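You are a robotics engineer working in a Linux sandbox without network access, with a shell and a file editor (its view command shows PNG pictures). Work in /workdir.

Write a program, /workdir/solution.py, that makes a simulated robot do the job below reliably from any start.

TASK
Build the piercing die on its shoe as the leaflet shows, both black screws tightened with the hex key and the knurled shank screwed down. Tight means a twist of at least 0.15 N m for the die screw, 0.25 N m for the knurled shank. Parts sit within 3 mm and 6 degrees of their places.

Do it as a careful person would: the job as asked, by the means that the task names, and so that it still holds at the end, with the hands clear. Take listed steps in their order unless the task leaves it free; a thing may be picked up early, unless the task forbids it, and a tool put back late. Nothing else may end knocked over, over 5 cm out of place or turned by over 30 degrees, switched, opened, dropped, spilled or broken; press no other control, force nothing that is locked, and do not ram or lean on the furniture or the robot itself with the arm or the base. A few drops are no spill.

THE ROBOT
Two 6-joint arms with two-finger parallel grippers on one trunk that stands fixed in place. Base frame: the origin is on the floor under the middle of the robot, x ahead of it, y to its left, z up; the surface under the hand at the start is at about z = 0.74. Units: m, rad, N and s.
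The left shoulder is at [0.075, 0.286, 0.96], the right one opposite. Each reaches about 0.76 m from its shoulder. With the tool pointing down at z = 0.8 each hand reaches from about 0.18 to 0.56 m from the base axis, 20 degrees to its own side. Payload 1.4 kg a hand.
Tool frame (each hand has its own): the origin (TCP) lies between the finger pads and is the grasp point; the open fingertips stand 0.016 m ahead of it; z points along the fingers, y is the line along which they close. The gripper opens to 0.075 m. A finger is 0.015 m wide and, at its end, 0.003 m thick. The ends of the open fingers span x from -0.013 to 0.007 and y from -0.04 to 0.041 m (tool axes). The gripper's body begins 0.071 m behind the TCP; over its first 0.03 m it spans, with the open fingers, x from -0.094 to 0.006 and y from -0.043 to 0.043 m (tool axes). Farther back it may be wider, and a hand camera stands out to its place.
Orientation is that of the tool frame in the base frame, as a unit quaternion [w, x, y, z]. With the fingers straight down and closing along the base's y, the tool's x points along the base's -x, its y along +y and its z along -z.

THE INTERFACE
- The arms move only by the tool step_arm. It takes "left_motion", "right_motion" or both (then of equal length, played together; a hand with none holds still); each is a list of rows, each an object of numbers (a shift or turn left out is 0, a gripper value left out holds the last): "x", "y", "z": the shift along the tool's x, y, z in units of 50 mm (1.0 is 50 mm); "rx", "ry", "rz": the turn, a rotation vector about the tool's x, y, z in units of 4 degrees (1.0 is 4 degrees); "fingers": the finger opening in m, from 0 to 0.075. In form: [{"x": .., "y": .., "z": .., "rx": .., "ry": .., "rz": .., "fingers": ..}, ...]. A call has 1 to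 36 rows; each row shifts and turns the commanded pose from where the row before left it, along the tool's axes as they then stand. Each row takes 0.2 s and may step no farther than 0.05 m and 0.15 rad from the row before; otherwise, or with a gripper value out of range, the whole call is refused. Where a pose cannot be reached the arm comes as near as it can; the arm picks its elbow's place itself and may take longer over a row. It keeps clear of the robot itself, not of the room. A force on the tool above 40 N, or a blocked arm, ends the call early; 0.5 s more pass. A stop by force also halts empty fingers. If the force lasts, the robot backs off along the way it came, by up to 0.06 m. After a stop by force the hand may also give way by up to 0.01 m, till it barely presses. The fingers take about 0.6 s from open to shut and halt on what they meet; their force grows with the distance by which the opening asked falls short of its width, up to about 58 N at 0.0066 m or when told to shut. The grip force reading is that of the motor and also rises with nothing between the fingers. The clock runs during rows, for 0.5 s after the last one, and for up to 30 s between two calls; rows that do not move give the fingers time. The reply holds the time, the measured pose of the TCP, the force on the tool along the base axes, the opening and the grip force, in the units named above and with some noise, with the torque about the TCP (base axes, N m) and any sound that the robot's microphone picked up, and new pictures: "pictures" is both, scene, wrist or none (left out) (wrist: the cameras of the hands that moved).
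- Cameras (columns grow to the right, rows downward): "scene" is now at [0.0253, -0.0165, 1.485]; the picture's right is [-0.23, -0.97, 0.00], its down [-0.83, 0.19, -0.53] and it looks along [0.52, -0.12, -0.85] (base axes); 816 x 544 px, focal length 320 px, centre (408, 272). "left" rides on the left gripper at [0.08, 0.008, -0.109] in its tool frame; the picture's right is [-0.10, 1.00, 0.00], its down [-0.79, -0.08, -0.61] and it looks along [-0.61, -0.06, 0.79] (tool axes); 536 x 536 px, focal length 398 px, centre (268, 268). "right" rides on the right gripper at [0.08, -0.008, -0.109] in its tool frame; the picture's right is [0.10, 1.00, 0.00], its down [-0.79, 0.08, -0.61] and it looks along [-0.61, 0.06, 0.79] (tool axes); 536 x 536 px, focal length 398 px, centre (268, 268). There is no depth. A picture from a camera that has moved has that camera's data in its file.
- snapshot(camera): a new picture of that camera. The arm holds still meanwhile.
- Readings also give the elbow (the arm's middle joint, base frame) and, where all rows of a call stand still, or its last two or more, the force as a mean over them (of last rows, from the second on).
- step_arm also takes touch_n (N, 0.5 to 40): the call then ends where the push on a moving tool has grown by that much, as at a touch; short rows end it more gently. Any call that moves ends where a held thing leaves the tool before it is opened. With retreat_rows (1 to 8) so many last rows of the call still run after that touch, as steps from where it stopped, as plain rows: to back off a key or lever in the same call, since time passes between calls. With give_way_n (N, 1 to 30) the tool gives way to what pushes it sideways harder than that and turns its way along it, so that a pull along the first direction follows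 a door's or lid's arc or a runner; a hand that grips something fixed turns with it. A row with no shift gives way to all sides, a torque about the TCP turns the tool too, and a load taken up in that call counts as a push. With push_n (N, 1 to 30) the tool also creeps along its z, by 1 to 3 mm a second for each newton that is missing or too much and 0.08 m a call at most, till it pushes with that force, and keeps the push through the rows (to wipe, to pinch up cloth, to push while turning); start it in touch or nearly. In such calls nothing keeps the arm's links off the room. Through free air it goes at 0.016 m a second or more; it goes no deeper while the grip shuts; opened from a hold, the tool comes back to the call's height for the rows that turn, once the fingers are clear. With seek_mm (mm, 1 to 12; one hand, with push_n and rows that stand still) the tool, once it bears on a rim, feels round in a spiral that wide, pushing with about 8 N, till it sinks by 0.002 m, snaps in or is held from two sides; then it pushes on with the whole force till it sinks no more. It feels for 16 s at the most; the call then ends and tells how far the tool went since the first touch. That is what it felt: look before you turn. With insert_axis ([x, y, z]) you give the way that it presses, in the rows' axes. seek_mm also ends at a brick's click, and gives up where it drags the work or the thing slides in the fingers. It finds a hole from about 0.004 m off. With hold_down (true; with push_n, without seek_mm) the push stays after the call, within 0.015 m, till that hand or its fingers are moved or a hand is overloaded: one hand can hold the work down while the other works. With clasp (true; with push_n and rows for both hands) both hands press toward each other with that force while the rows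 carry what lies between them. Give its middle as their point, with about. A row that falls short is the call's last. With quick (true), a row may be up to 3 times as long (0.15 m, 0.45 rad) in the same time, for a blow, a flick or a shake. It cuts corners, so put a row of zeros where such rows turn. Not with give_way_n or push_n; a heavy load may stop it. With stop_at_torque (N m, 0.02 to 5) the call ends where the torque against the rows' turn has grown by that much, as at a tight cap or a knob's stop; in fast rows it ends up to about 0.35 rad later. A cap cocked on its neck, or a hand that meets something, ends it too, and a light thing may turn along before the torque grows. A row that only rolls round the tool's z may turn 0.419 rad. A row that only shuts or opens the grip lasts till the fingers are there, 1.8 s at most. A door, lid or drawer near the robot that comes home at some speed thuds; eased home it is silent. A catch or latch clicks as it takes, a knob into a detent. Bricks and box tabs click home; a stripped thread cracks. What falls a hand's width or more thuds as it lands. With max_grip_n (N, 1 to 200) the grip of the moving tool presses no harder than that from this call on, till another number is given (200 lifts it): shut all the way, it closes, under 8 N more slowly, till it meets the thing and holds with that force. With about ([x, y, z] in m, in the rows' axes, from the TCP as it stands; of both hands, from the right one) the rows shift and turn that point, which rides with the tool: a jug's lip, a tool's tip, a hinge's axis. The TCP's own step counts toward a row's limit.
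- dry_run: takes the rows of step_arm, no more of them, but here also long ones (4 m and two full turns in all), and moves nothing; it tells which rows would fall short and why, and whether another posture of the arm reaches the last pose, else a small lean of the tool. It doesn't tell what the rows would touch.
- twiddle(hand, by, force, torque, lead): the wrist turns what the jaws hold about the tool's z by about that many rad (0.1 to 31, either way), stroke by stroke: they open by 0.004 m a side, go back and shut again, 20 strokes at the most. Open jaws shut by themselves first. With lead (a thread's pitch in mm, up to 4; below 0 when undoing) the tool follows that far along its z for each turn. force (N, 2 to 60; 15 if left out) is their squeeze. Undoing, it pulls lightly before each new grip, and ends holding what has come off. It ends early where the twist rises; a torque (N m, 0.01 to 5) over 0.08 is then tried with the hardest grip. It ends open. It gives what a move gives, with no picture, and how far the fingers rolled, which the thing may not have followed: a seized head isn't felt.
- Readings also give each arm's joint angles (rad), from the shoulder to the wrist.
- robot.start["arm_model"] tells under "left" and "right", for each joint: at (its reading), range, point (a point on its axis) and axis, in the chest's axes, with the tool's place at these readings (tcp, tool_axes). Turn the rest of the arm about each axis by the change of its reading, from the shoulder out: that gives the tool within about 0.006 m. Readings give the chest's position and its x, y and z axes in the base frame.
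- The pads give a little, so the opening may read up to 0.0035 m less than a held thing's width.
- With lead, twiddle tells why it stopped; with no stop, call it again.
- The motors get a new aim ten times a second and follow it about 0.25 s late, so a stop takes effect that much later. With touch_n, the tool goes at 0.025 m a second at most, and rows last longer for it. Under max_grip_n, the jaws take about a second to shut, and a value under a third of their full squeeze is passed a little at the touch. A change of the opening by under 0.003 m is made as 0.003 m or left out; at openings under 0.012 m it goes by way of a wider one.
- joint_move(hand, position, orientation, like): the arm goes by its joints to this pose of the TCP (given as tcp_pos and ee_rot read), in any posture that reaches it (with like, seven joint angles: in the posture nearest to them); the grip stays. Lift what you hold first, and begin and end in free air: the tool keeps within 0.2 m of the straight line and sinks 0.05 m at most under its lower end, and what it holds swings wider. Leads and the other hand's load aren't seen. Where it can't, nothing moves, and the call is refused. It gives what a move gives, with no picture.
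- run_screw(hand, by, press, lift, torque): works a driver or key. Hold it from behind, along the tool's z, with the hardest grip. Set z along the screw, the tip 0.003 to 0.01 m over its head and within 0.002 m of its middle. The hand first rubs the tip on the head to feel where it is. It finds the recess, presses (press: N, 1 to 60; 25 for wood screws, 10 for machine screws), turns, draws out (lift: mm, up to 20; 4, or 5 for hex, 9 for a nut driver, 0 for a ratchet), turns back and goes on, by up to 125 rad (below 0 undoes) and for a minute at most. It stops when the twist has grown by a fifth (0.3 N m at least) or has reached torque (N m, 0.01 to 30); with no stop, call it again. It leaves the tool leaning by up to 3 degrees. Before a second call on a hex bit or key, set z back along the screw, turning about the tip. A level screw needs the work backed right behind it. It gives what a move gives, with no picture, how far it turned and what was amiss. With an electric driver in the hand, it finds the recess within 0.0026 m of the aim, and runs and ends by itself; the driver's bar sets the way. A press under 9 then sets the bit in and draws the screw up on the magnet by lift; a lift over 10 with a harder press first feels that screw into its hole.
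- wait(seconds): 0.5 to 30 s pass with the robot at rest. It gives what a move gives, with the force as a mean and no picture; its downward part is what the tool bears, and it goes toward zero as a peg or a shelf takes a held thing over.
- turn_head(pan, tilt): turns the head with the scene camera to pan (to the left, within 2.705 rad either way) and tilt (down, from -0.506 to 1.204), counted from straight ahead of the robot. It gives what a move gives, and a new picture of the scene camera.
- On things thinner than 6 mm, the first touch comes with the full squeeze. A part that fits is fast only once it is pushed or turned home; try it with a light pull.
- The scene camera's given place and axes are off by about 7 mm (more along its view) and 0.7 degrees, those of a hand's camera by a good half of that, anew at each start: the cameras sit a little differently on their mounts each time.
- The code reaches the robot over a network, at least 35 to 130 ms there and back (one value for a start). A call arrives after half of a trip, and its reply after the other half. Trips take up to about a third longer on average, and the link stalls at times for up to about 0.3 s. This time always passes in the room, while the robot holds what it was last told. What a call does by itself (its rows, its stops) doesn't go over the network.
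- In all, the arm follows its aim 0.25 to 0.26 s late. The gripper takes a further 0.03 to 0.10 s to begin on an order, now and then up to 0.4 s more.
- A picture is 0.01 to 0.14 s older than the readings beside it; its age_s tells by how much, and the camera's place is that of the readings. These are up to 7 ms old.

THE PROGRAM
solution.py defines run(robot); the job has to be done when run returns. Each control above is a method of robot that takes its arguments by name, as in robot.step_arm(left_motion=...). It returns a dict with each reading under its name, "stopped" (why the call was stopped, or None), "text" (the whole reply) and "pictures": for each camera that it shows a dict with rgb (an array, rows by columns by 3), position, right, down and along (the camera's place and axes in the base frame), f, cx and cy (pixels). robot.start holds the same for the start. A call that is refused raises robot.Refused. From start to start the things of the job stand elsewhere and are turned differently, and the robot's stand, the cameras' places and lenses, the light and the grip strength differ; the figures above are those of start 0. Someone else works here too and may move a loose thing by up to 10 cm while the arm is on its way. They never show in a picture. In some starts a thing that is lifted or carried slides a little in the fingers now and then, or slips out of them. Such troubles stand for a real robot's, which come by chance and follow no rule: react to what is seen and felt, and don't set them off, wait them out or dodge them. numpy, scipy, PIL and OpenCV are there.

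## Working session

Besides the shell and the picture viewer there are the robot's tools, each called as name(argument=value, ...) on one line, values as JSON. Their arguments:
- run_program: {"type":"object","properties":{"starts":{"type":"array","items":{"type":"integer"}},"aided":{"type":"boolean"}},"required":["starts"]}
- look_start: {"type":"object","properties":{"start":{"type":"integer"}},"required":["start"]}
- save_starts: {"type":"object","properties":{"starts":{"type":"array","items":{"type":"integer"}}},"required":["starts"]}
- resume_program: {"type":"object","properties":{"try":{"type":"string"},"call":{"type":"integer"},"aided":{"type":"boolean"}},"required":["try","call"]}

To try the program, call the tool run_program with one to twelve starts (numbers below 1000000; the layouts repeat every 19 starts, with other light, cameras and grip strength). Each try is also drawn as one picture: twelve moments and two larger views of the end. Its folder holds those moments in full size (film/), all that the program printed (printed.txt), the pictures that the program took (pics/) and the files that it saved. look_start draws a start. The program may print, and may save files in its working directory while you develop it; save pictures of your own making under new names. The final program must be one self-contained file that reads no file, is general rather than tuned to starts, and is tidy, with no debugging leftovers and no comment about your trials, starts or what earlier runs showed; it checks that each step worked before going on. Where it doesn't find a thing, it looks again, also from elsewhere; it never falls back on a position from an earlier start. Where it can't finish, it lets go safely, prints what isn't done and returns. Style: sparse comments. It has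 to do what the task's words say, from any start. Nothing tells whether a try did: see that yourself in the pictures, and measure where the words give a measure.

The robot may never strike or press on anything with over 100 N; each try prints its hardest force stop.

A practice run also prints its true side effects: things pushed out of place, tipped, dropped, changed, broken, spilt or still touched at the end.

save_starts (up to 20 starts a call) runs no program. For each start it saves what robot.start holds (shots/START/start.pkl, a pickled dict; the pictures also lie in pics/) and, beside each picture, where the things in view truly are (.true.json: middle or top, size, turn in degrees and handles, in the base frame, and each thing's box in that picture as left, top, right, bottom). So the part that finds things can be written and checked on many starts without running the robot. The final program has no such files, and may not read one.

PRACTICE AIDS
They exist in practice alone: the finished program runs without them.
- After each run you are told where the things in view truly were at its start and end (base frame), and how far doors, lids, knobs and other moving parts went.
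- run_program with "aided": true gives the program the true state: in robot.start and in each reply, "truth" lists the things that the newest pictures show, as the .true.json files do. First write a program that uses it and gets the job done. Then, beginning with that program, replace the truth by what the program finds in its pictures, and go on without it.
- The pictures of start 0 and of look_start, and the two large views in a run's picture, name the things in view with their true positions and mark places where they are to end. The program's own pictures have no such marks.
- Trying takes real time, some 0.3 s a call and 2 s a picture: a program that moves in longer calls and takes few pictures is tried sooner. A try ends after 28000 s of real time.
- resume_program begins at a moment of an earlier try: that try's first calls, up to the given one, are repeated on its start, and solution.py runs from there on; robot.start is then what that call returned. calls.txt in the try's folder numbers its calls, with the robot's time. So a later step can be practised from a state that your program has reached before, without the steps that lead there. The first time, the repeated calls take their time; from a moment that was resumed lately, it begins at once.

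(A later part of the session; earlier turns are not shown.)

```bash
cd /workdir; cat src/m8_hands.py
```

```text
# ---------------------------------------------------------------- watching one hand with the other

class Watcher(Planner):
    """Measures a part against its hosts with both hand cameras."""

    def vantages(self, arm, points, swept):
        """Poses of the other hand, clear of this one's poses, that give some points a second line of sight."""
        observer = self.partner(arm)
        neighbour = np.vstack([arm.skeleton(T) for T in swept])
        obstacles, screen = Obstacles(self.others()), Obstacles([*self.others(), whole_hand(arm)])
        everything = Obstacles([*self.others(), *(Thing(self.held.kind, T @ self.grip) for T in swept if self.held)])
        cloud, middle, poses = self.cloud(observer, 75), points.mean(0), []
        for _ in range(3000):
            T = self.aim(observer, middle, *self.random.uniform((190, -100, 5, -25), (480, 100, 60, 25)), row=150)
            if (observer.margin(T) > 0.05 and not screen.hidden(points, (T @ observer.eye)[:3, 3]).any()
                    and self.gap(cloud, T, everything) > 20 and apart(observer.skeleton(T), neighbour) > 45):
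                poses.append(T)
                if len(poses) == 100:
                    break
        if not poses:
            return []
        own = arm.pose @ arm.eye
        rays = np.array([own, *(T @ observer.eye for T in poses)])[:, :3, 3] - middle
        sights = unit(rays) / norm(rays, axis=1)[:, None] * np.sqrt(np.clip(4 * unit(rays)[:, 2:], 0.1, 1))
        worth = abs(np.cross(sights[:, None], sights)[..., 2])
        local = apply(inverse(own), points)
        sees = (abs(local[:, :2] / local[:, 2:]) < 0.6).all() and not obstacles.hidden(points, own[:3, 3]).any()
        worth[0] *= 2 * (sees and unit(rays[0])[2] > 0.27)
        worth[:, 0] = 0
        pair = np.unravel_index(worth.argmax(), worth.shape)
        note('  vantages', len(poses), [(int(i > 0), round(norm(rays[i])), round(np.degrees(np.arctan2(*rays[i, 1::-1]))), round(np.degrees(np.arcsin(unit(rays[i])[2])))) for i in pair])  #dbg
        return [poses[i - 1] for i in pair if i]

    def observe(self, arm, vantages, seat):
        """Views of both hands, set right by a seat's hosts. The vantages are visited back and forth."""
        observer, hand = self.partner(arm), whole_hand(arm)
        views = [self.look(arm)]
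        for T in vantages:
            if norm(observer.pose[:3, 3] - T[:3, 3]) < 10 or self.approach(observer, T):
                views.append(self.look(observer))
                views[-1].screens = [hand]
        vantages.reverse()
        if self.held:
            self.held.pose = arm.pose @ self.grip
        group = Group(seat.hosts, seat.entry)
        for view in views:
            fit = Fit([view], group, group.pose, loose(2, 0.005), self.things, (7, 4, 2, 2))
            view.play = 2 * np.eye(3)
            if fit.share > 0.45 and fit.count > 20:
                view.pose = group.pose @ inverse(fit.pose) @ view.pose
                view.play = np.linalg.cholesky(fit.covariance[:3, :3] + 0.1 * np.eye(3))
            elif fit.count > 20: shot(self, view, 'nohost', *seat.hosts)  #dbg
            note('   host', view.arm.name, fit.share, fit.count, untwist(inverse(group.pose) @ fit.pose) * [1, 1, 1, 57, 57, 57], norm(view.play, axis=1))  #dbg
        return views

    def track(self, views):
        """Sets right how the held thing sits in the fingers, and where the hand is. The first view is its own."""
        arm, thing = self.holder, self.held
        tool = views[0].pose @ inverse(arm.eye)
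        slip = adjoint(inverse(self.grip) @ shift(z=8)) @ np.diag([1.5, 0.5, 1.5, 0.006, 0.025, 0.006])
        fit = wide_fit(views, thing, tool @ self.grip, slip, self.others(), self.random)
        before = arm.pose @ self.grip  #dbg
        if fit.share > 0.4:
            self.grip = inverse(tool) @ fit.poses[0]
            arm.astray = arm.astray + fit.pose[:3, 3] - (arm.pose @ self.grip)[:3, 3]
        thing.pose = arm.pose @ self.grip
        note('   track', len(views), fit.share, fit.count, fit.pose[:3, 3] - before[:3, 3], 'slip', fit.moved * [1.5, .5, 1.5, .34, 1.43, .34], 'arm', arm.astray, np.sqrt(fit.covariance.diagonal()[:3]) if fit.share else '')  #dbg
        for view, T in zip(views, fit.poses): shot(self, view, 'track', Thing(thing.kind, T))  #dbg


# ---------------------------------------------------------------- handling parts

# Where a part is tried when it lands on the rim of its hole.
PECKS = [(r * np.cos(a), r * np.sin(a)) for r, count in ((0, 2), (1.8, 6), (3.6, 9), (5.5, 11))
         for a in np.arange(count) * 2 * np.pi / count + r]


class Handler(Watcher):
    """Picks parts up and sets them down."""

    def descend(self, arm, goal, point, heights, tolerance=5.0):
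        """Steps down through heights above a pose, steering a point of the tool back over its place.

        Returns the pose that has to be asked for to get there.
        """
        trim = np.zeros(3)
        for _ in range(3):
            for z in heights:
                self.slide(arm, shift(*trim + z * UP) @ goal, 10)
                miss = apply(goal, point) + z * UP - apply(arm.pose, point)
                trim += 0.7 * np.clip(miss, -4, 4)
            note('   miss', miss)  #dbg
            if norm(miss[:2]) < tolerance:
                break
        return shift(*trim) @ goal

    def press_down(self, arm, goal, point, step=6.0):
        """Lowers the tool to a pose, or till it bears on something. Returns how far a point of it is short."""
        level = apply(goal, point)[2]
        while True:
            height = max(apply(arm.pose, point)[2] - level - step, -1)
            stopped = self.follow(arm, [shift(z=height) @ goal], 3)
            short = apply(arm.pose, point)[2] - level
            if stopped or height == -1 or short > height + 0.7 * step:
                note('   down', short, height, apply(arm.pose, point)[:2] - apply(goal, point)[:2], 'F', arm.force)  #dbg
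                return short

    def spot(self, thing, view):
        """Finds a part anew near where it was."""
        others = self.others(thing)
        evidence = [Evidence(view, self.bench, [t for t in self.fixed() if t is not thing])]
        guess = Guess(thing.kind, thing.pose, evidence, others).search(8, rad(16)).or_reversed()
        if guess.quality < 0.8:
            rival = Guess(thing.kind, thing.pose, evidence, others).search(24, rad(40))
            guess = rival if rival.quality > max(guess.quality + 0.3, 0.7) else guess
        pose = guess.thing.pose
        fit = Fit([view], thing, pose, sliding(thing, pose, 1.5, 0.05, 0.5), others, (4, 3, 2, 2))
        note('  spot', thing.kind, 'q', guess.quality, guess.cover, 'share', fit.share, fit.count, guess.thing.middle - thing.middle, fit.moved if fit.share else '')  #dbg
        shot(self, view, 'spot', Thing(thing.kind, fit.pose if fit.share > 0.4 else pose))  #dbg
        if guess.quality < 0.25 and fit.share < 0.6:
            raise Lost(thing, 'is not where it was')
        thing.pose = fit.pose if fit.share > 0.4 else pose

    def pick(self, thing, stance):
        arm, hold = stance.arm, stance.hold
        variant = inverse(thing.pose) @ stance.part
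        self.use(arm)
        self.travel(arm, shift(z=stance.rise) @ stance.tool, min(stance.opening + 20, 75))
        self.spot(thing, self.look(arm))
        thing.pose = thing.pose @ variant
        goal = thing.pose @ hold.pose
        if norm(goal[:3, :3] - stance.tool[:3, :3]) > 0.7 or norm((goal - stance.tool)[:3, 3]) > 13:
            raise Trouble(f'the {thing.kind} lies otherwise than it seemed')
        self.slide(arm, shift(z=stance.rise) @ goal, fingers=stance.opening)
        self.descend(arm, goal, (0, 0, 10), (min(stance.rise, 20), 10, 4, 0))
        self.stay(arm, 1, fingers=0)
        note('  grip', arm.width, hold.width, untwist(inverse(goal) @ arm.pose) * [1, 1, 1, 57, 57, 57])  #dbg
        if not -3.6 < arm.width - hold.width < 1:
            self.let_go(arm, stance)
            raise Lost(thing, 'did not come between the fingers')
        slip = untwist(inverse(arm.pose) @ goal) * (1, 0, 1, 0, 1, 0)
        self.holder, self.held, self.grip, self.clamp = arm, thing, twist(slip) @ inverse(hold.pose), arm.width
        self.slide(arm, shift(z=max(stance.rise, 35)) @ goal, 8)

    def let_go(self, arm, stance):
        if self.held:
            self.send(arm, [shift(z=1) @ arm.reading])
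            self.held.pose = arm.pose @ self.grip
        self.holder = self.held = None
        self.stay(arm, 1, fingers=stance.opening)
        self.slide(arm, shift(z=stance.rise) @ arm.pose)

    def insert(self, stance):
        """Puts the held part into or onto its hosts. Returns the vantages from which that was watched."""
        arm, seat = stance.arm, stance.seat
        hover = shift(z=stance.rise) @ stance.part @ inverse(self.grip)
        self.travel(arm, hover)
        vantages = self.vantages(arm, seat.entry + np.outer((4, 12), UP), [hover, stance.tool])
        for attempt, (x, y) in enumerate(PECKS):
            if attempt % 7 == 1 or attempt == 0:
                self.track(self.observe(arm, vantages, seat))
            foot, goal = self.grip[:3, 3], shift(x, y) @ stance.part @ inverse(self.grip)
            goal = self.descend(arm, goal, foot, seat.depth + np.array((9, 5, 2.5)), 1.2)
            if self.push_in(stance, goal, vantages):
                return vantages
            note('  PECK', x, y)  #dbg
            self.slide(arm, shift(z=seat.depth + 10) @ goal)
        raise Trouble(f'the {self.held.kind} does not go in')

    def push_in(self, stance, goal, vantages):
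        """Lowers the held part. Returns whether it went in; looks where the feel leaves a doubt."""
        arm, seat, grip, astray = stance.arm, stance.seat, self.grip, stance.arm.astray
        short = stance.drop + self.press_down(arm, shift(z=stance.drop) @ goal, grip[:3, 3])
        if not min(stance.drop + 2.5, seat.depth - 10) < short < seat.depth - 2 and self.held.kind != 'shank':
            return short < seat.depth - 2
        self.track(self.observe(arm, vantages, seat))
        foot = self.held.pose[:3, 3] - seat.entry
        note('  foot', foot)  #dbg
        if foot[2] > -4 or norm(foot[:2]) > (1.8 if self.held.kind == 'shank' else 3):
            self.grip, arm.astray = grip, astray
            return False
        if foot[2] > stance.drop + 4 - seat.depth:
            self.press_down(arm, shift(z=stance.drop) @ stance.part @ inverse(self.grip), self.grip[:3, 3], 9)
        return True

    def set_down(self, stance):
        """Brings the held part to a seat and lets go."""
        thing, arm, seat = self.held, stance.arm, stance.seat
        self.use(arm)
        if seat.hosts:
            vantages = self.insert(stance)
        else:
            self.travel(arm, shift(z=stance.rise) @ stance.part @ inverse(self.grip))
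            self.track([self.look(arm)])
            foot = self.grip[:3, 3]
            self.press_down(arm, self.descend(arm, stance.part @ inverse(self.grip), foot, (9, 4)), foot)
        self.let_go(arm, stance)
        thing.pose, thing.seat = seat.pose, seat
        if seat.hosts:
            self.inspect(thing, self.observe(arm, vantages, seat))

    def inspect(self, thing, views):
        """Checks that a part that was let go sits in its seat."""
        seat, play = thing.seat, 0.5 if thing.shape.round else 2
        poses = [shift(z=z) @ seat.pose for z in (0, *np.arange(5, seat.depth + 3, 4))]
        fits = [Fit(views, thing, T, sliding(thing, T, play, 0.02, 1.5), self.others(thing), (4, 3, 2, 2)) for T in poses]
        best = max(fits, key=lambda fit: fit.share + 0.12 * (fit is fits[0]))
        off = best.pose[:3, 3] - seat.pose[:3, 3]
        note('  inspect', thing.kind, best.share, best.count, off, np.degrees(wrap(yaw_of(best.pose) - yaw_of(seat.pose))), [round(float(f.share), 2) for f in fits][:6], self.near(thing))  #dbg
        for view, T in zip(views, best.poses): shot(self, view, 'seat', Thing(thing.kind, T))  #dbg
        if best.share < 0.35 and fits[0].count > 30:
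            raise Lost(thing, 'is not in its place')
        if not thing.shape.round or off[2] > 3.5:
            thing.pose = best.pose
        if off[2] > 3.5 or norm(off[:2]) > 3:
            raise Trouble(f'the {thing.kind} does not sit right')
```

```bash
cd /workdir; cat src/m8b_screw.py src/m9_build.py src/m9_main.py
```

```text
# ---------------------------------------------------------------- turning screws

PITCH = 1.25
KEY_PINCH = (-7, 0, -1)


def turned_by(pose, degrees):
    """An upright part's pose after a clockwise turn."""
    return pose @ rot_z(-rad(degrees))


class Stroke:
    """The longest of some clockwise turns that a hand can make with its hold on an upright part."""

    def __init__(self, body, thing, pose, arm, hold, opening, lengths):
        self.arm, self.hold, self.length, self.cost = arm, hold, 0, np.inf
        tools = np.array([turned_by(pose, a) @ hold.pose for a in range(0, 360, 6)])
        ease = np.minimum(arm.margin(tools), arm.margin(shift(z=20) @ tools))
        cloud, obstacles = body.cloud(arm, opening), Obstacles(body.others(thing))
        for i in np.nonzero(ease > 0.05)[0]:
            ease[i] = min(ease[i], body.gap(cloud, tools[i], obstacles) / 40)
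        for length in lengths:
            worst = np.min([np.roll(ease, -k) for k in range(length // 6 + 1)], 0)
            if worst.max() > 0.05:
                self.length, self.start = length, turned_by(pose, 6 * worst.argmax())
                self.cost = 0.12 / min(worst.max(), 0.6) + 600 / length
                break


class Screwer(Handler):
    """Tightens the screws with the key, and the shank by hand."""

    def wind(self, arm, tool, axis, length, torque):
        """Turns a tool pose clockwise about an upright axis. Returns whether the twist reached a torque."""
        path = [about(axis, -rad(a)) @ tool for a in range(6, length + 1, 6)]
        log = []  #dbg
        if self.follow(arm, path, 29, stop_at_torque=0.4):
            for angle in np.arange(wrap(-yaw_of(arm.pose @ inverse(tool)) - 1) + 1.09, rad(length + 3), 0.07):
                stopped = self.follow(arm, [about(axis, -angle) @ tool], 29)
                log.append(round(float(arm.torque[2]), 2))  #dbg
                if stopped or arm.torque[2] > torque:
                    break
        tight = arm.torque[2] > torque
        note('   wound', np.degrees(-yaw_of(arm.pose @ inverse(tool))), 'Tz', arm.torque[2], log[:12], 'F', arm.force, 'off', apply(arm.pose @ inverse(tool), axis) - axis)  #dbg
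        self.follow(arm, [about(axis, rad(3 + 3 * tight)) @ arm.pose])
        return tight

    def swing_back(self, arm, tool, axis):
        angle = wrap(yaw_of(tool @ inverse(arm.pose)) - 2) + 2
        self.follow(arm, [about(axis, a) @ tool for a in np.linspace(-angle, 0, 16)])

    def key_plan(self, screws):
        """The stance at the stand, and a stroke for each screw."""
        best, obstacles = (np.inf,), Obstacles(self.others(self.key))
        for arm, tilt in product(self.arms, range(-16, 73, 8)):
            hold = Hold(shift(z=109) @ pointing(0, rad(tilt)) @ shift(*np.negative(KEY_PINCH)), KEY_PINCH, 18, 0)
            stances = []
            for end, skew in product((0, 180), (0, -6, 6, -12, 12, -17, 17, -22, 22)):
                seat = Seat(turned_by(self.home.pose, end + skew), [self.stand], 25)
                tool = seat.pose @ hold.pose
                margin = min(arm.margin(tool), arm.margin(shift(z=35) @ tool))
                if margin > 0.02 and self.gap(self.cloud(arm, 75), tool, obstacles) > 5:
                    cost = 0.12 / min(margin, 0.6) + (skew / 15) ** 2 + (tilt / 30) ** 2
                    stances.append(Stance(seat, arm, hold, tool, 35, 0, 40 + abs(skew), cost))
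            if stances:
                stance = min(stances, key=lambda s: s.cost)
                strokes = [Stroke(self, self.key, shift(*s.pose[:2, 3], 48), arm, hold, 18, (126, 66)) for s in screws]
                best = min(best, (stance.cost + sum(s.cost for s in strokes), stance, strokes), key=lambda way: way[0])
        if not np.isfinite(best[0]):
            raise Trouble('the key is out of reach')
        note('key plan', best[0], best[1].arm.name, 'tilt', np.degrees(np.arccos(-best[1].hold.pose[2, 2])), best[1].opening - 40, [s.length for s in best[2]])  #dbg
        return best[1:]

    def tighten(self, screw, stroke):
        """Sets the key into a screw and turns it, stroke by stroke."""
        arm, upright = stroke.arm, frame(stroke.start[:3, :3], 0)
        seat = Seat(screw.pose, [t for t in self.things if t.firm and t.kind in ('block', 'button')], 50)
        head = apply(screw.pose, UP * screw.shape.height)
        self.use(arm)
        self.travel(arm, shift(*head + 10 * UP) @ upright @ inverse(self.grip))
        swept = [turned_by(stroke.start, a) @ stroke.hold.pose for a in np.linspace(0, stroke.length, 7)]
        vantages = self.vantages(arm, head + np.outer((1, 15, 50), UP), swept)
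        tight = False
        for _ in range(4000 // stroke.length):
            views = self.observe(arm, vantages, seat)
            self.track(views)
            fit = Fit(views, screw, screw.pose, sliding(screw, screw.pose, 0.3, 0.001, 1),
                      self.others(screw) + [self.key], (4, 3, 2, 2))
            if fit.share > 0.4:
                screw.pose = fit.pose
            head, tip = apply(screw.pose, UP * screw.shape.height), self.grip[:3, 3]
            note('  head', head, fit.share, fit.count, self.near(screw), self.near(self.key))  #dbg
            goal = shift(*head) @ upright @ inverse(self.grip)
            tool = shift(z=-4) @ self.descend(arm, goal, tip, (7, 4.5, 2.5), 0.8)
            self.follow(arm, [tool], 3)
            note('   in', apply(arm.pose, tip) - apply(goal, tip), arm.force)  #dbg
            was_tight, tight = tight, self.wind(arm, tool, apply(tool, tip), stroke.length, 0.45)
            self.slide(arm, shift(z=14) @ arm.pose, 7)
            if tight and (was_tight or head[2] < 50.2):
                return
            self.swing_back(arm, shift(z=14) @ tool, head)
        raise Trouble('a screw does not get tight')

    def screw_down(self, shank, seat):
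        """Turns the standing shank by its knurled rim till it is tight in its seat."""
        strokes = [Stroke(self, shank, shift(z=3) @ seat.pose, arm, hold, 58, range(168, 40, -18))
                   for arm, hold in product(self.arms, holds('shank'))
                   if hold.width == 44 and hold.pinch[2] in (8, 11) and hold.pose[2, 2] < -0.3]
        stroke = min(strokes, key=lambda s: s.cost + s.hold.cost + 3 * s.hold.pose[2, 2])
        if not stroke.length:
            raise Trouble('the shank is out of reach')
        arm, axis, tool = stroke.arm, seat.entry, shift(z=-3) @ stroke.start @ stroke.hold.pose
        note('stroke', arm.name, stroke.length, stroke.cost, stroke.hold.pinch, 'tilt', np.degrees(np.arccos(-stroke.hold.pose[2, 2])))  #dbg
        self.use(arm)
        self.travel(arm, shift(z=55) @ tool, 58)
        height, tight = shank.pose[2, 3] - seat.pose[2, 3], False
        for count in range(2400 // stroke.length):
            goal = shift(z=max(height - count * PITCH * stroke.length / 360, 0.5)) @ tool
            self.slide(arm, goal)
            self.stay(arm, 1, fingers=0)
            note('  grip', arm.width, apply(arm.pose @ inverse(goal), axis) - axis, self.near(shank))  #dbg
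            gripped = arm.width > 40
            tight = gripped and self.wind(arm, shift(z=-2) @ goal, axis, stroke.length, 0.55)
            self.stay(arm, 1, fingers=58)
            if tight or not gripped:
                break
            self.swing_back(arm, goal, axis)
        self.slide(arm, shift(z=55) @ arm.pose)
        shank.pose, shank.seat = seat.pose, seat
        self.inspect(shank, self.observe(arm, self.vantages(arm, seat.entry + np.outer((6, 14), UP), [arm.pose]), seat))
        if not tight:
            raise Trouble('the shank does not get tight')


# ---------------------------------------------------------------- the job

# The leaflet's steps: part, its places on the shoe, height of its foot there, height of the mouth that it meets,
# how early it may be let go, and the parts by which it is aimed.
STEPS = (('pin', PINS, 5, 25, (0, 3, 6), ('shoe',)),
         ('block', ((0, 0),), 25, 40, (0, 3), ('shoe', 'pin')),
         ('button', PUNCHES, 25, 41, (0, 3, 6), ('block',)),
         ('screw', SCREWS, 24.5, 41, (0, 3, 6), ('block', 'button')),
         ('pillar', PILLARS, 5.5, 25, (0,), ('shoe', 'block')),
         ('spring', PILLARS, 25, 116, (0, 8, 16), ('pillar',)),
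         ('plate', ((0, 0),), 75, 116, (0,), ('shoe', 'pillar')),
         ('bush', PILLARS, 75, 116, (0, 3, 6), ('pillar',)),
         ('punch', PUNCHES, 56, 93, (0, 4, 8), ('plate',)),
         ('shank', ((0, 0),), 92.5, 103, (0,), ('plate', 'punch')))


class Builder(Screwer):
    """Works through the leaflet."""

    def __init__(self, robot):
        super().__init__(robot)
        self.jobs = [('find the parts', 'prepare', ())]
        for step in STEPS:
            self.jobs += [(f'fit a {step[0]}', 'fit', (step, place)) for place in step[1]]
            if step[0] == 'screw':
                self.jobs += [('tighten the screws', 'tighten_screws', ()), ('put the key back', 'stow_key', ())]
        self.jobs.append(('screw the shank down', 'tighten_shank', ()))
        self.tight, self.origin = [], None

    def parts(self, kind, firm):
        return [t for t in self.things if t.kind == kind and t.firm == firm]

    def seat(self, step, place):
        kind, _, foot, mouth, _, hosts = step
        pose = self.shoe.pose @ shift(*place, foot)
        if kind in ('punch', 'shank'):
            plate = self.parts('plate', True)[0].pose
            pose = flat(*plate[:2, 3], yaw_of(plate)) @ shift(*place, foot)
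        hosts = [t for t in self.things if t.firm and t.kind in hosts]
        if kind in ('spring', 'bush'):
            hosts = [min(hosts, key=lambda t: norm((t.middle - pose[:3, 3])[:2]))]
        return Seat(pose, hosts, mouth)

    def attempt(self, action, *arguments):
        """Tries an action; after a mishap the hands are emptied and what was lost is looked for."""
        try:
            try:
                action(*arguments)
                return True
            except Lost:
                raise
            except Trouble as trouble:
                note('TROUBLE', trouble)  #dbg
                if self.held:
                    self.set_down(self.origin)
        except Lost as lost:
            note('LOST', lost)  #dbg
            self.find_again(lost.thing)
        return False

    def carry(self, thing, source, target):
        note(thing.kind, 'plan', source.arm.name, source.cost, target.cost, 'tilt', round(np.degrees(np.arctan2(source.hold.pose[0, 2], -source.hold.pose[2, 2]))), source.hold.pose[:3, 3], 'drop', target.drop, thing.middle, 'to', target.seat.pose[:3, 3])  #dbg
        self.origin = source
        self.pick(thing, source)
        self.set_down(target)

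    def bring(self, kind, seat, drops):
        """Brings a loose part of a kind to a seat, and returns it."""
        for _ in range(8):
            if not self.parts(kind, False):
                self.search(self.shoe.middle, np.inf, 0)
            others = [t for t in self.things if t.firm or not (t.seat and t.seat.hosts == seat.hosts and t.kind == kind)]
            site = Site(self, Thing(kind, seat.pose), seat, drops, others)
            ways = [(*self.route(thing, site), thing) for thing in self.parts(kind, False)]
            _, source, target, thing = min(ways, key=lambda way: (way[3] in others, way[0]), default=(0, None, None, None))
            if not source:
                raise Trouble(f'no {kind} is within reach')
            if self.attempt(self.carry, thing, source, target) and target.seat is seat:
                return thing
        raise Trouble(f'the {kind} could not be brought to its place')

    def fit(self, step, place):
        self.bring(step[0], self.seat(step, place), step[4]).firm = True

    def use_key(self):
        screws = [screw for screw in self.parts('screw', True) if screw not in self.tight]
        self.origin, strokes = self.key_plan(screws)
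        self.pick(self.key, self.origin)
        for screw, stroke in zip(screws, strokes):
            save(self)  #dbg
            self.tighten(screw, stroke)
            self.tight.append(screw)
        save(self)  #dbg
        self.set_down(self.origin)

    def tighten_screws(self):
        for _ in range(4):
            self.stow_key()
            self.attempt(self.use_key)
            if len(self.tight) == 2:
                return
        raise Trouble('the screws do not get tight')

    def stow_key(self):
        if not self.key or norm(self.key.middle - self.home.middle) > 8:
            self.bring('key', Seat(self.home.pose, [self.stand], 25), (0,))

    def tighten_shank(self):
        step, place = STEPS[-1], (0, 0)
        for _ in range(3):
            if not self.parts('shank', True):
                self.fit(step, place)
            seat = self.seat(step, place)
            seat.pose = shift(z=-5.2) @ seat.pose
            if self.attempt(self.screw_down, self.parts('shank', True)[0], seat):
                return
        raise Trouble('the shank does not get tight')

    def fetch_early(self):
        """Brings forward the parts that the die would cut off."""
        for kind, places, foot, mouth, drops, _ in STEPS[5:]:
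            for thing in self.parts(kind, False):
                if thing in self.things and self.cut_off(thing):
                    fixed = [t for t in self.things if t.firm]
                    site = Site(self, thing, Seat(self.shoe.pose @ shift(*places[0], foot), (), mouth), drops, fixed)
                    _, source, target = self.route(thing, site, False)
                    if source:
                        self.attempt(self.carry, thing, source, target)

    def prepare(self):
        self.find_fixtures()
        gather(self, self.reply)  #dbg
        self.calibrate()
        self.map_bench()
        self.take_stock()
        finish(self); save(self)  #dbg
        self.fetch_early()

    def build(self):
        while self.jobs:
            if self.calls: save(self, self.jobs[0][0])  #dbg
            _, method, arguments = self.jobs[0]
            getattr(self, method)(*arguments)
            self.jobs.pop(0)

    def withdraw(self):
        """Lays down what a hand still holds, and takes both hands away."""
        if self.held:
            arm, thing = self.holder, self.held
            for x, y in self.free_places(thing, 6):
                pose = arm.pose @ self.grip
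                pose[:3, 3] = x, y, 0
                tool = shift(z=-apply(pose, thing.shape.vertices)[:, 2].min()) @ pose @ inverse(self.grip)
                if arm.margin(tool) > 0 and arm.margin(shift(z=40) @ tool) > 0:
                    self.set_down(Stance(Seat(tool @ self.grip), arm, Hold(inverse(self.grip), 0, 0, 0), tool, 40, 0, 75, 0))
                    break
        for arm in sorted(self.arms, key=lambda arm: -arm.pose[2, 3]):
            self.park(arm)


def run(robot):
    builder = Builder(robot)
    for stage in (builder.build, builder.withdraw):
        try:
            stage()
        except (Trouble, robot.Refused) as trouble:
            print(f'Stopped: {trouble}.')
    print('Not done: ' + '; '.join(job[0] for job in builder.jobs) + '.' if builder.jobs else 'The die is built.')
```

```bash
cd /workdir; cat src/m5_body.py src/m7_plan.py
```

```text
# ---------------------------------------------------------------- motion

def hand_cloud(side):
    """Spheres (x, y, z, radius) that cover one finger, and the rest of the hand."""
    finger = []
    for z in (16, 12, 8, 4, 0, -5, -10, -16, -23, -30, -38, -46, -55):
        low, thick = (np.interp(-z, -FINGER[:, 0], FINGER[:, i]) for i in (1, 2))
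        for t in np.linspace(0, 1, 4 if z > -12 else 6):
            finger += [(7 + t * (low - 7), y, z, 0) for y in (0, thick * (1 - 0.4 * t))]
    hand = [(x, y, -70, 14) for x in np.linspace(-81, -6, 5) for y in np.linspace(-33, 33, 5)]
    hand += [(-44, 0, z, 33) for z in range(-105, -200, -22)] + [(-44, 0, -175, 44)]
    hand += [(x, 8 * side, -114, 9) for x in range(0, 80, 15)] + [(88, 8 * side, -114, 17)]
    finger, hand = np.array(finger), np.array(hand, float)
    for spheres in (finger, hand):
        spheres[:, 3] += 0.025 * norm(spheres[:, :3] - (0, 0, 10), axis=1)
    return finger, hand


def apart(a, b):
    """The gap between two sets of spheres."""
    return (norm(a[:, None, :3] - b[:, :3], axis=2) - a[:, None, 3] - b[:, 3]).min()


def line(A, B, step=12.0):
    change = untwist(inverse(A) @ B)
    count = int(max(norm(change[:3]), 150 * norm(change[3:])) / step) + 1
    return [A @ twist(change * i / count) for i in range(1, count + 1)]


class Body:
    """Moves the arms to true poses, clear of the known things, and takes pictures."""

    def __init__(self, robot):
        self.robot = robot
        self.arms = [Arm(name, robot.start) for name in ('left', 'right')]
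        self.clouds = {arm: hand_cloud(arm.side) for arm in self.arms}
        self.things = [Thing('trunk', np.eye(4))]
        self.headroom = 150.0
        self.random = np.random.default_rng(0)
        self.holder, self.held, self.grip, self.clamp = None, None, np.eye(4), 0.0
        self.calls = 0  #dbg

    def tr(self, *names): return [(t['name'][-5:], np.array(t['centre']) * 1e3 - BENCH, t['yaw'], t['tilt']) for t in getattr(self, 'truth', []) if any(n in t['name'] for n in names)]  #dbg
    def near(self, t): return min([(np.array(x['centre']) * 1e3 - BENCH - t.middle, x['yaw'], x['tilt']) for x in getattr(self, 'truth', []) if KIND.get(x['name']) == t.kind], key=lambda x: norm(x[0]), default='')  #dbg
    def others(self, *things):
        return [t for t in self.things if t not in things and t is not self.held]

    def partner(self, arm):
        return self.arms[arm is self.arms[0]]

    def cloud(self, arm, opening):
        finger, hand = self.clouds[arm]
        finger = finger + (0, opening / 2, 0, 0)
        return np.vstack([finger, finger * (1, -1, 1, 1), hand])

    def gap(self, cloud, T, obstacles, horizon=30.0):
        points = apply(T, cloud[:, :3])
        free = np.minimum(obstacles.distance(points, horizon + 50), points[:, 2] - self.headroom)
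        return min((free - cloud[:, 3]).min(), horizon)

    def raised(self, arm, T, z, inward=0):
        """The pose lifted to z, and drawn toward the shoulder or pushed out as far as the reach asks."""
        outward = unit((T[:3, 3] - arm.base) * (1, 1, 0))
        for radial in (0, -10, 10, -20, 20, -35, 35, -50, 50, -75, 75, -100, 100, -140, 140):
            pose = shift(*outward * (radial - inward) + UP * max(z - T[2, 3], 0)) @ T
            if arm.margin(pose) > 0:
                return pose
        return T

    def travel(self, arm, goal, fingers=None):
        arm.astray = np.zeros(3)
        if norm((arm.command - arm.reading)[:3, 3]) > 6: note('  LAG', arm.name, (arm.command - arm.reading)[:3, 3])  #dbg
        if norm((arm.command - arm.reading)[:3, 3]) > 16:  # rows that fell a little short are not reported
            note('  RESYNC', arm.name, (arm.command - arm.reading)[:3, 3])  #dbg
            arm.command = arm.reading
        for _ in range(3):
            if not self.follow(arm, *self.path(arm, goal, max(arm.width, fingers or 0)), fingers=fingers):
                return
            self.slide(arm, self.raised(arm, arm.pose, arm.pose[2, 3] + 15, 15))
        raise Trouble(f'the {arm.name} arm is blocked')

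    def path(self, arm, goal, opening):
        """The lowest clear path to a pose, and the speeds along it."""
        cloud = self.cloud(arm, opening)
        if arm is self.holder:
            cloud = np.vstack([cloud, np.insert(apply(self.grip, self.held.shape.skin), 3, 0, 1)])
        other, start = self.partner(arm), arm.pose
        load = [Thing(self.held.kind, other.pose @ self.grip)] if self.holder is other else []
        obstacles, neighbour = Obstacles(self.others() + load), other.skeleton(other.pose)

        def room(T):
            return min(self.gap(cloud, T, obstacles, 45), max(apart(arm.skeleton(T), neighbour) / 2 + 5, 0))

        ends = [(T[:3, 3], room(T)) for T in (start, goal)]
        best = None
        for inward, z in product((0, 80, 160), (0, 60, 90, 120, 150, 180, 220, 260, 310)):
            if 0 < z < min(start[2, 3], goal[2, 3]):
                continue
            a, b = (self.raised(arm, T, z, inward) for T in (start, goal))
            path = [arm.nearest(T) for T in line(start, a) + arm.arc(a, b) + line(b, goal)]
            gaps = [room(T) for T in path]
            wanted = [min(18, *(gap - 1 + 0.3 * norm(T[:2, 3] - p[:2]) for p, gap in ends)) for T in path]
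            score = np.subtract(gaps, wanted).min()
            if best is None or score > best[0]:
                best = (score, path, gaps)
            if score >= 0:
                break
        score, path, gaps = best
        if score < 0: note('  tight path', score, arm.name, start[:3, 3], goal[:3, 3], min(gaps))  #dbg
        if score < -12 and min(gaps) < 0:
            raise Trouble('no clear path')
        return path, np.clip(np.array(gaps) * 1.1, 12, 45)

    def take(self, reply):
        for arm in self.arms:
            arm.read(reply)
        self.reply = reply
        self.calls += 1  #dbg
        if reply.get('truth'): self.truth = reply['truth']  #dbg
        return reply

    def send(self, arm, commands, fingers=None, **options):
        """Plays commanded poses, one a row. Returns whether it was stopped."""
        for first in range(0, len(commands), 36):
            rows = []
            for T in commands[first:first + 36]:
                step = untwist(inverse(arm.command) @ T) / np.r_[[50] * 3, [rad(4)] * 3]
                rows.append(dict(zip(('x', 'y', 'z', 'rx', 'ry', 'rz'), step.tolist())))
                arm.command = T
            if fingers is not None:
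                arm.opening = float(np.clip(fingers, 0, 75))
                rows[0]['fingers'] = arm.opening / 1000
            reply = self.take(self.robot.step_arm(**{arm.name + '_motion': rows}, **options))
            stopped = bool(reply['stopped']) or any('out of reach' in key for key in reply)
            if stopped:
                note('  STOP', arm.name, reply['stopped'], [(k, reply[k]) for k in reply if 'reach' in k], arm.force, arm.width)  #dbg
                arm.command = arm.reading
                self.take(self.robot.wait(seconds=0.5))
            if arm is self.holder and arm.width < self.clamp - 3:
                self.held.pose = arm.pose @ self.grip
                lost, self.holder, self.held = self.held, None, None
                raise Lost(lost, 'slipped out of the fingers')
            if stopped:
                return True
        return False

    def follow(self, arm, path, speed=45.0, **options):
        """Goes through true poses at speed mm a row."""
        corners = [arm.command] + [arm.chain(arm.joints_for(T))[6] for T in path]
        steps = [untwist(inverse(A) @ B) for A, B in zip(corners, corners[1:])]
        rows = np.cumsum(np.r_[0, np.array([max(norm(s[:3]), 330 * norm(s[3:]), 1e-6) for s in steps]) / speed])
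        count = int(rows[-1]) + 1
        commands = []
        for at in np.interp(np.arange(1, count + 1) / count * rows[-1], rows, range(len(corners))):
            i = min(int(at), len(steps) - 1)
            commands.append(corners[i] @ twist(steps[i] * (at - i)))
        return self.send(arm, commands, **options)

    def slide(self, arm, goal, speed=12.0, **options):
        return self.follow(arm, line(arm.pose, goal)[1:-1] + [goal], speed, **options)

    def stay(self, arm, rows=1, **options):
        return self.send(arm, [arm.command] * rows, **options)

    def look(self, arm):
        """A picture, taken once the arm has come to rest."""
        for _ in range(6):
            before = arm.q
            self.stay(arm)
            if abs(arm.q - before).max() < 0.004:
                break
        if _ > 1: note('  settle', _, arm.force, arm.torque)  #dbg
        reply = self.robot.snapshot(camera=arm.name)
        self.calls += 1; gather(self, reply)  #dbg
        view = View(reply['pictures'][arm.name], arm)
        view.carries = self.held if arm is self.holder else None
        return view

    def park(self, arm):
        self.travel(arm, arm.around(75 * arm.side, 270, 260))

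    def use(self, arm):
        """Gets the other arm out of the way."""
        other = self.partner(arm)
        if other is not self.holder and other.q[0] * other.side < rad(70):
            self.park(other)

    def approach(self, arm, goal):
        """Takes an empty hand to a pose if there is a clear path."""
        try:
            self.travel(arm, goal, fingers=75)
        except Trouble:
            return False
        return True

    def visit(self, arm, goal):
        self.use(arm)
        return self.approach(arm, goal)

    def aim(self, arm, point, distance, turn, tilt, lean=0.0, row=130):
        """Tool pose from which the camera sees the point above the fingertips; angles in degrees."""
        heading = np.arctan2(*(point - arm.base)[1::-1])
        T = pointing(heading + rad(turn), rad(tilt)) @ rot_x(rad(lean))
        target = apply(T @ arm.eye, distance * unit(np.array([0, row - 268, 398.0])))
        return shift(*point - target) @ T


# ---------------------------------------------------------------- choosing grasps

# Which solids of a part the fingers may take, and how far under their tops.
GRIPPED = {'pin': {0: (7, 10, 14)}, 'button': {1: (3, 5), 0: (9,)}, 'screw': {1: (2.5, 4.5), 0: (12,)},
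           'pillar': {0: (18, 35, 55)}, 'spring': {0: (10, 18)}, 'bush': {1: (3, 5), 0: (10,)},
           'punch': {1: (4, 6), 0: (15,)}, 'shank': {2: (10, 18), 1: (5,)}, 'block': {0: (6, 8)}, 'plate': {0: (8, 10)},
           'key': {0: (25, 40)}}
PINCHES = ((4, 14), (3, 13), (1.5, 11), (0, 8), (-3, 3))


def on_pads(points):
    x, z = points[:, 0], points[:, 2]
    return (x < 6) & (z < 15) & (z > -12) & (x > np.interp(-z, -FINGER[:, 0], FINGER[:, 1]) + 1)


class Hold:
    """A way to hold a part: the tool's pose in the part's frame, and the width between the fingers."""

    def __init__(self, pose, pinch, width, cost):
        self.pose, self.pinch, self.width, self.cost = pose, pinch, width, cost

    def askew(self, angle):
        """The tool's pose for a grip in which the jaws swing the part round by an angle."""
        point = apply(self.pose, self.pinch)
        return shift(*point) @ rot_x(angle) @ shift(*-point) @ self.pose


@cache
def holds(kind):
    shape, found = SHAPES[kind], []
    itself = Obstacles([Thing(kind, np.eye(4))])
    finger, hand = hand_cloud(0)
    for index, depths in GRIPPED[kind].items():
        solid = shape.solids[index]
        middle, half = solid.pose[2, 3], solid.half
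        ways = [(0, 2 * half[1], 0)] * (kind != 'key') + [(np.pi / 2, 2 * half[0], 2)] * (kind in ('block', 'key'))
        span = np.arange(0.25 - half[2], half[2], 0.5)
        face = np.array(list(product([0] if solid.round else (-6, -3, 0, 3, 6), [0], middle + span)))
        tilts = [t for t in (*range(-160, 161, 8), 52, 60) if solid.round or abs(t) < 65]
        for (turn, width, extra), tilt, depth, (x, z) in product(ways, tilts, depths, PINCHES):
            T = rot_z(turn) @ shift(z=middle + half[2] - depth) @ pointing(0, rad(tilt)) @ shift(-x, 0, -z)
            contact = on_pads(apply(inverse(T), apply(rot_z(turn), face))).mean() * 2 * half[2]
            cloud = np.vstack([finger + (0, width / 2 + 3, 0, 0), hand])
            if contact > 4 and (itself.distance(apply(T, cloud[:, :3]), 70) - cloud[:, 3]).min() > 1:
                found.append(Hold(T, (x, 0, z), width, extra + 14 / min(contact, 20) + max(z - 11, 0) ** 2 / 6))
    if shape.round and shape.height < 66:
        for side, (x, z) in product((-1, 1), PINCHES[:4]):
            T = shift(z=shape.height / 2) @ rot_x(side * np.pi / 2) @ shift(-x, 0, -z)
            found.append(Hold(T, (x, 0, z), shape.height, 4 + z / 4))
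    return found


def variants(kind, pose):
    """The poses in which a part looks the same."""
    shape = SHAPES[kind]
    if not shape.round:
        return [pose, pose @ rot_z(np.pi)]
    if pose[2, 2] < -0.9 and kind in REVERSIBLE:
        pose = pose @ shift(z=shape.height) @ rot_x(np.pi)
    if abs(pose[2, 2]) > 0.9:
        return [pose @ rot_z(rad(a)) for a in range(0, 360, 15)]
    ends = [pose] + [pose @ shift(z=shape.height) @ rot_x(np.pi)] * (kind in REVERSIBLE)
    return [T @ rot_z(np.arctan2(T[2, 1], T[2, 0]) + rad(a)) for T in ends for a in (*range(0, 360, 15), -7, 7, 173, 187)]


class Seat:
    """A pose for a part: on a flat top, or in or on hosts, which it meets at the height of their mouth."""

    def __init__(self, pose, hosts=(), mouth=None):
        self.pose, self.hosts, self.mouth = pose, hosts, mouth

    @property
    def depth(self):
        return self.mouth - self.pose[2, 3]

    @property
    def entry(self):
        return np.r_[self.pose[:2, 3], self.mouth]


class Stance:
    """Where a hand stands at a seat, how far it rises from there, how early it lets go and how wide it opens."""

    def __init__(self, seat, arm, hold, tool, rise, drop, opening, cost):
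        self.seat, self.arm, self.hold, self.tool, self.part = seat, arm, hold, tool, tool @ inverse(hold.pose)
        self.rise, self.drop, self.opening, self.cost = rise, drop, opening, cost


class Site:
    """The ways in which the hands can come straight down on a part in a seat."""

    def __init__(self, body, thing, seat, drops=(0,), others=None, skews=(0,)):
        self.body, self.seat, self.drops, self.known = body, seat, drops, {}
        pose = seat.pose
        self.holds, parts = holds(thing.kind), np.array(variants(thing.kind, pose))
        others = others or body.others(thing)
        self.firm = Obstacles([t for t in others if t.firm])
        self.loose = Obstacles([t for t in others if not t.firm])
        self.tools = tools = np.concatenate([parts @ np.array([h.askew(a) if a else h.pose for h in self.holds])[:, None]
                                             for a in skews], 1)
        top = apply(pose, thing.shape.vertices)[:, 2].max()
        self.rises = np.maximum(top + 26 - tools[..., 2, 3], 20 if seat.mouth is None else seat.depth + 12)
        tilt, lean = np.arccos(-tools[..., 2, 2].clip(-1, 1)), abs(tools[..., 2, 1])
        usable = (tilt < 1.45) & (lean < 0.6)
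        awkward = 1.35 * tilt ** 2 + 8 * lean + 10 * np.repeat(np.abs(skews), len(parts))
        ends = np.array([tools[usable]] * 2)
        ends[1, :, 2, 3] += self.rises[usable]
        self.strain = {}
        for arm in body.arms:
            margin = np.zeros(usable.shape)
            margin[usable] = arm.margin(ends).min(0)
            self.strain[arm] = np.where(margin > 0.015, 0.12 / margin.clip(0.01, 0.6) + awkward, np.inf)

    def stance(self, arm, index):
        if (arm, index) not in self.known:
            self.known[arm, index] = self.search(arm, index)
        return self.known[arm, index]

    def search(self, arm, index):
        hold, strain, best = self.holds[index], self.strain[arm][index], None
        for i in np.argsort(strain)[:np.isfinite(strain).sum()]:
            for drop, room in product(self.drops, (7, 3.5, 2)):
                cost = strain[i] + 10 / room ** 2 + drop / 6
                if best and best.cost < cost + 0.1:
                    continue
                opening, rise = min(hold.width + 2 * room, 75), self.rises[index, i]
                cost += self.crowding(self.body.cloud(arm, opening), shift(z=drop) @ self.tools[index, i], rise - drop)
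                if cost < (best.cost if best else 50):
                    best = Stance(self.seat, arm, hold, self.tools[index, i], rise, drop, opening, cost)
        return best

    def crowding(self, cloud, T, rise):
        points, radii = apply(T, cloud[:, :3]), cloud[:, 3]
        if (points[:, 2] - radii).min() < -0.5:
            return np.inf
        firm, loose = min(6, 6 * ((points[:, 2] + 0.5) / (radii + 0.5)).min() - 5.5), 12
        for z in np.linspace(0, rise, 2 + int(rise / 22)):
            firm = min(firm, (self.firm.distance(points + z * UP, 60) - radii).min())
            if firm < -1.5:
                return np.inf
            loose = min(loose, (self.loose.distance(points + z * UP, 65) - radii).min())
            if loose < 0.8:
                return np.inf
        return 1.8 / max(firm, 0.5) + 3 * max(0.5 - firm, 0) + 12 / loose - 1.3

    def best_cost(self):
        """The cost of the handiest stance."""
        best = transfer(self, self)
        return best[0] / 2 if best else np.inf


def transfer(source, target, bound=40.0):
    """The cheapest pair of stances that carries a part from one site to another, with its cost."""
    arms, best = list(source.strain), None
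    least = np.array([source.strain[arm].min(1) + target.strain[arm].min(1) for arm in arms])
    least += [hold.cost + 0.5 for hold in source.holds]
    for side, index in zip(*np.unravel_index(np.argsort(least, None), least.shape)):
        if least[side, index] > bound:
            break
        if (a := source.stance(arms[side], index)) and (b := target.stance(arms[side], index)):
            if a.hold.cost + a.cost + b.cost < bound:
                bound = a.hold.cost + a.cost + b.cost
                best = (bound, a, b)
    return best


class Planner(Surveyor):
    """Finds a way to bring a part to a site, with a stop between where one grasp cannot do it."""

    def free_places(self, thing, count):
        """Clear places on the bench, spread out, the handiest first."""
        grid = np.mgrid[180:700:15, -800:800:15, 10:11].reshape(3, -1).T.astype(float)
        size = max(thing.shape.radius, thing.shape.height / 2)
        grid = grid[self.on_bench(grid, 35 + size)]
        room = Obstacles(self.others(thing)).distance(grid, 200) - size
        reach = np.array([norm(grid[:, :2] - arm.base[:2], axis=1) for arm in self.arms])
        cost = 900 / np.clip(room, 1, 70) + np.maximum(reach - 400, 0).sum(0) / 12 + np.maximum(300 - reach, 0).sum(0) / 4
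        cost[room < 14] = np.inf
        places = []
        while len(places) < count and np.isfinite(cost.min()):
            places.append(grid[cost.argmin(), :2])
            cost[norm(grid[:, :2] - places[-1], axis=1) < 70] = np.inf
        return places

    def stops(self, thing):
        """Sites where a part can be set down on its way, each with a price for the risk."""
        kind, shape = thing.kind, thing.shape
        others = self.others(thing) + [Thing('die', self.shoe.pose)]
        upright = thing.pose[2, 2] > 0.9
        if not upright and kind in ('shank', 'pillar', 'screw'):
            taken = Obstacles([t for t in others if not t.firm])
            foot = shape.solids[0]
            for x, y, z, radius in self.rack.shape.holes:
                pose = self.rack.pose @ shift(x, y, max(6, z - 2 * foot.half[2]))
                if foot.half[0] + 0.2 < radius < foot.half[0] + 2 and taken.distance(apply(pose, shape.skin)).min() > 8:
                    yield Site(self, thing, Seat(pose, [self.rack], z), (0, 4, 8), others), 1
        for x, y in self.free_places(thing, 6):
            for tilt in RESTS[kind]:
                if tilt == 0 or not upright and tilt < 180:
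                    for yaw in range(0, 360 if tilt else 45 if shape.round else 180, 45):
                        seat = Seat(flat(x, y, rad(yaw)) @ resting(kind, tilt))
                        yield Site(self, thing, seat, others=others), 1.5 * (tilt > 0)

    def seat_of(self, thing):
        if thing.seat:
            return Seat(thing.pose, thing.seat.hosts, thing.seat.mouth)
        for holder in (self.rack, self.stand):
            if Obstacles([holder]).distance(thing.pose[None, :3, 3])[0] < -2:
                return Seat(thing.pose, [holder], 25)
        return Seat(thing.pose)

    def route(self, thing, target, direct=True):
        """The cost of the best way and the stances of its first leg."""
        source = Site(self, thing, self.seat_of(thing))
        if source.best_cost() > 7:
            source = Site(self, thing, source.seat, skews=(0, -0.2, 0.2))
        best = direct and transfer(source, target) or (90.0, None, None)
        floor = source.best_cost() + target.best_cost() + 5
        for site, risk in self.stops(thing) if best[0] > floor else ():
            spent = 3 + risk
            if first := transfer(source, site, min(best[0] - spent - 2.5, 40)):
                second = transfer(site, target, min(best[0] - spent - first[0], 40))
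                if (total := spent + first[0] + (second[0] if second else 45)) < best[0]:
                    best = (total, *first[1:])
        return best

    def cut_off(self, thing):
        """Whether the growing die would get between the hands and a part."""
        others, seat = [t for t in self.others(thing) if t.firm], self.seat_of(thing)
        return (Site(self, thing, seat, others=others + [Thing('die', self.shoe.pose)]).best_cost()
                > Site(self, thing, seat, others=others).best_cost() + 2.5)
```

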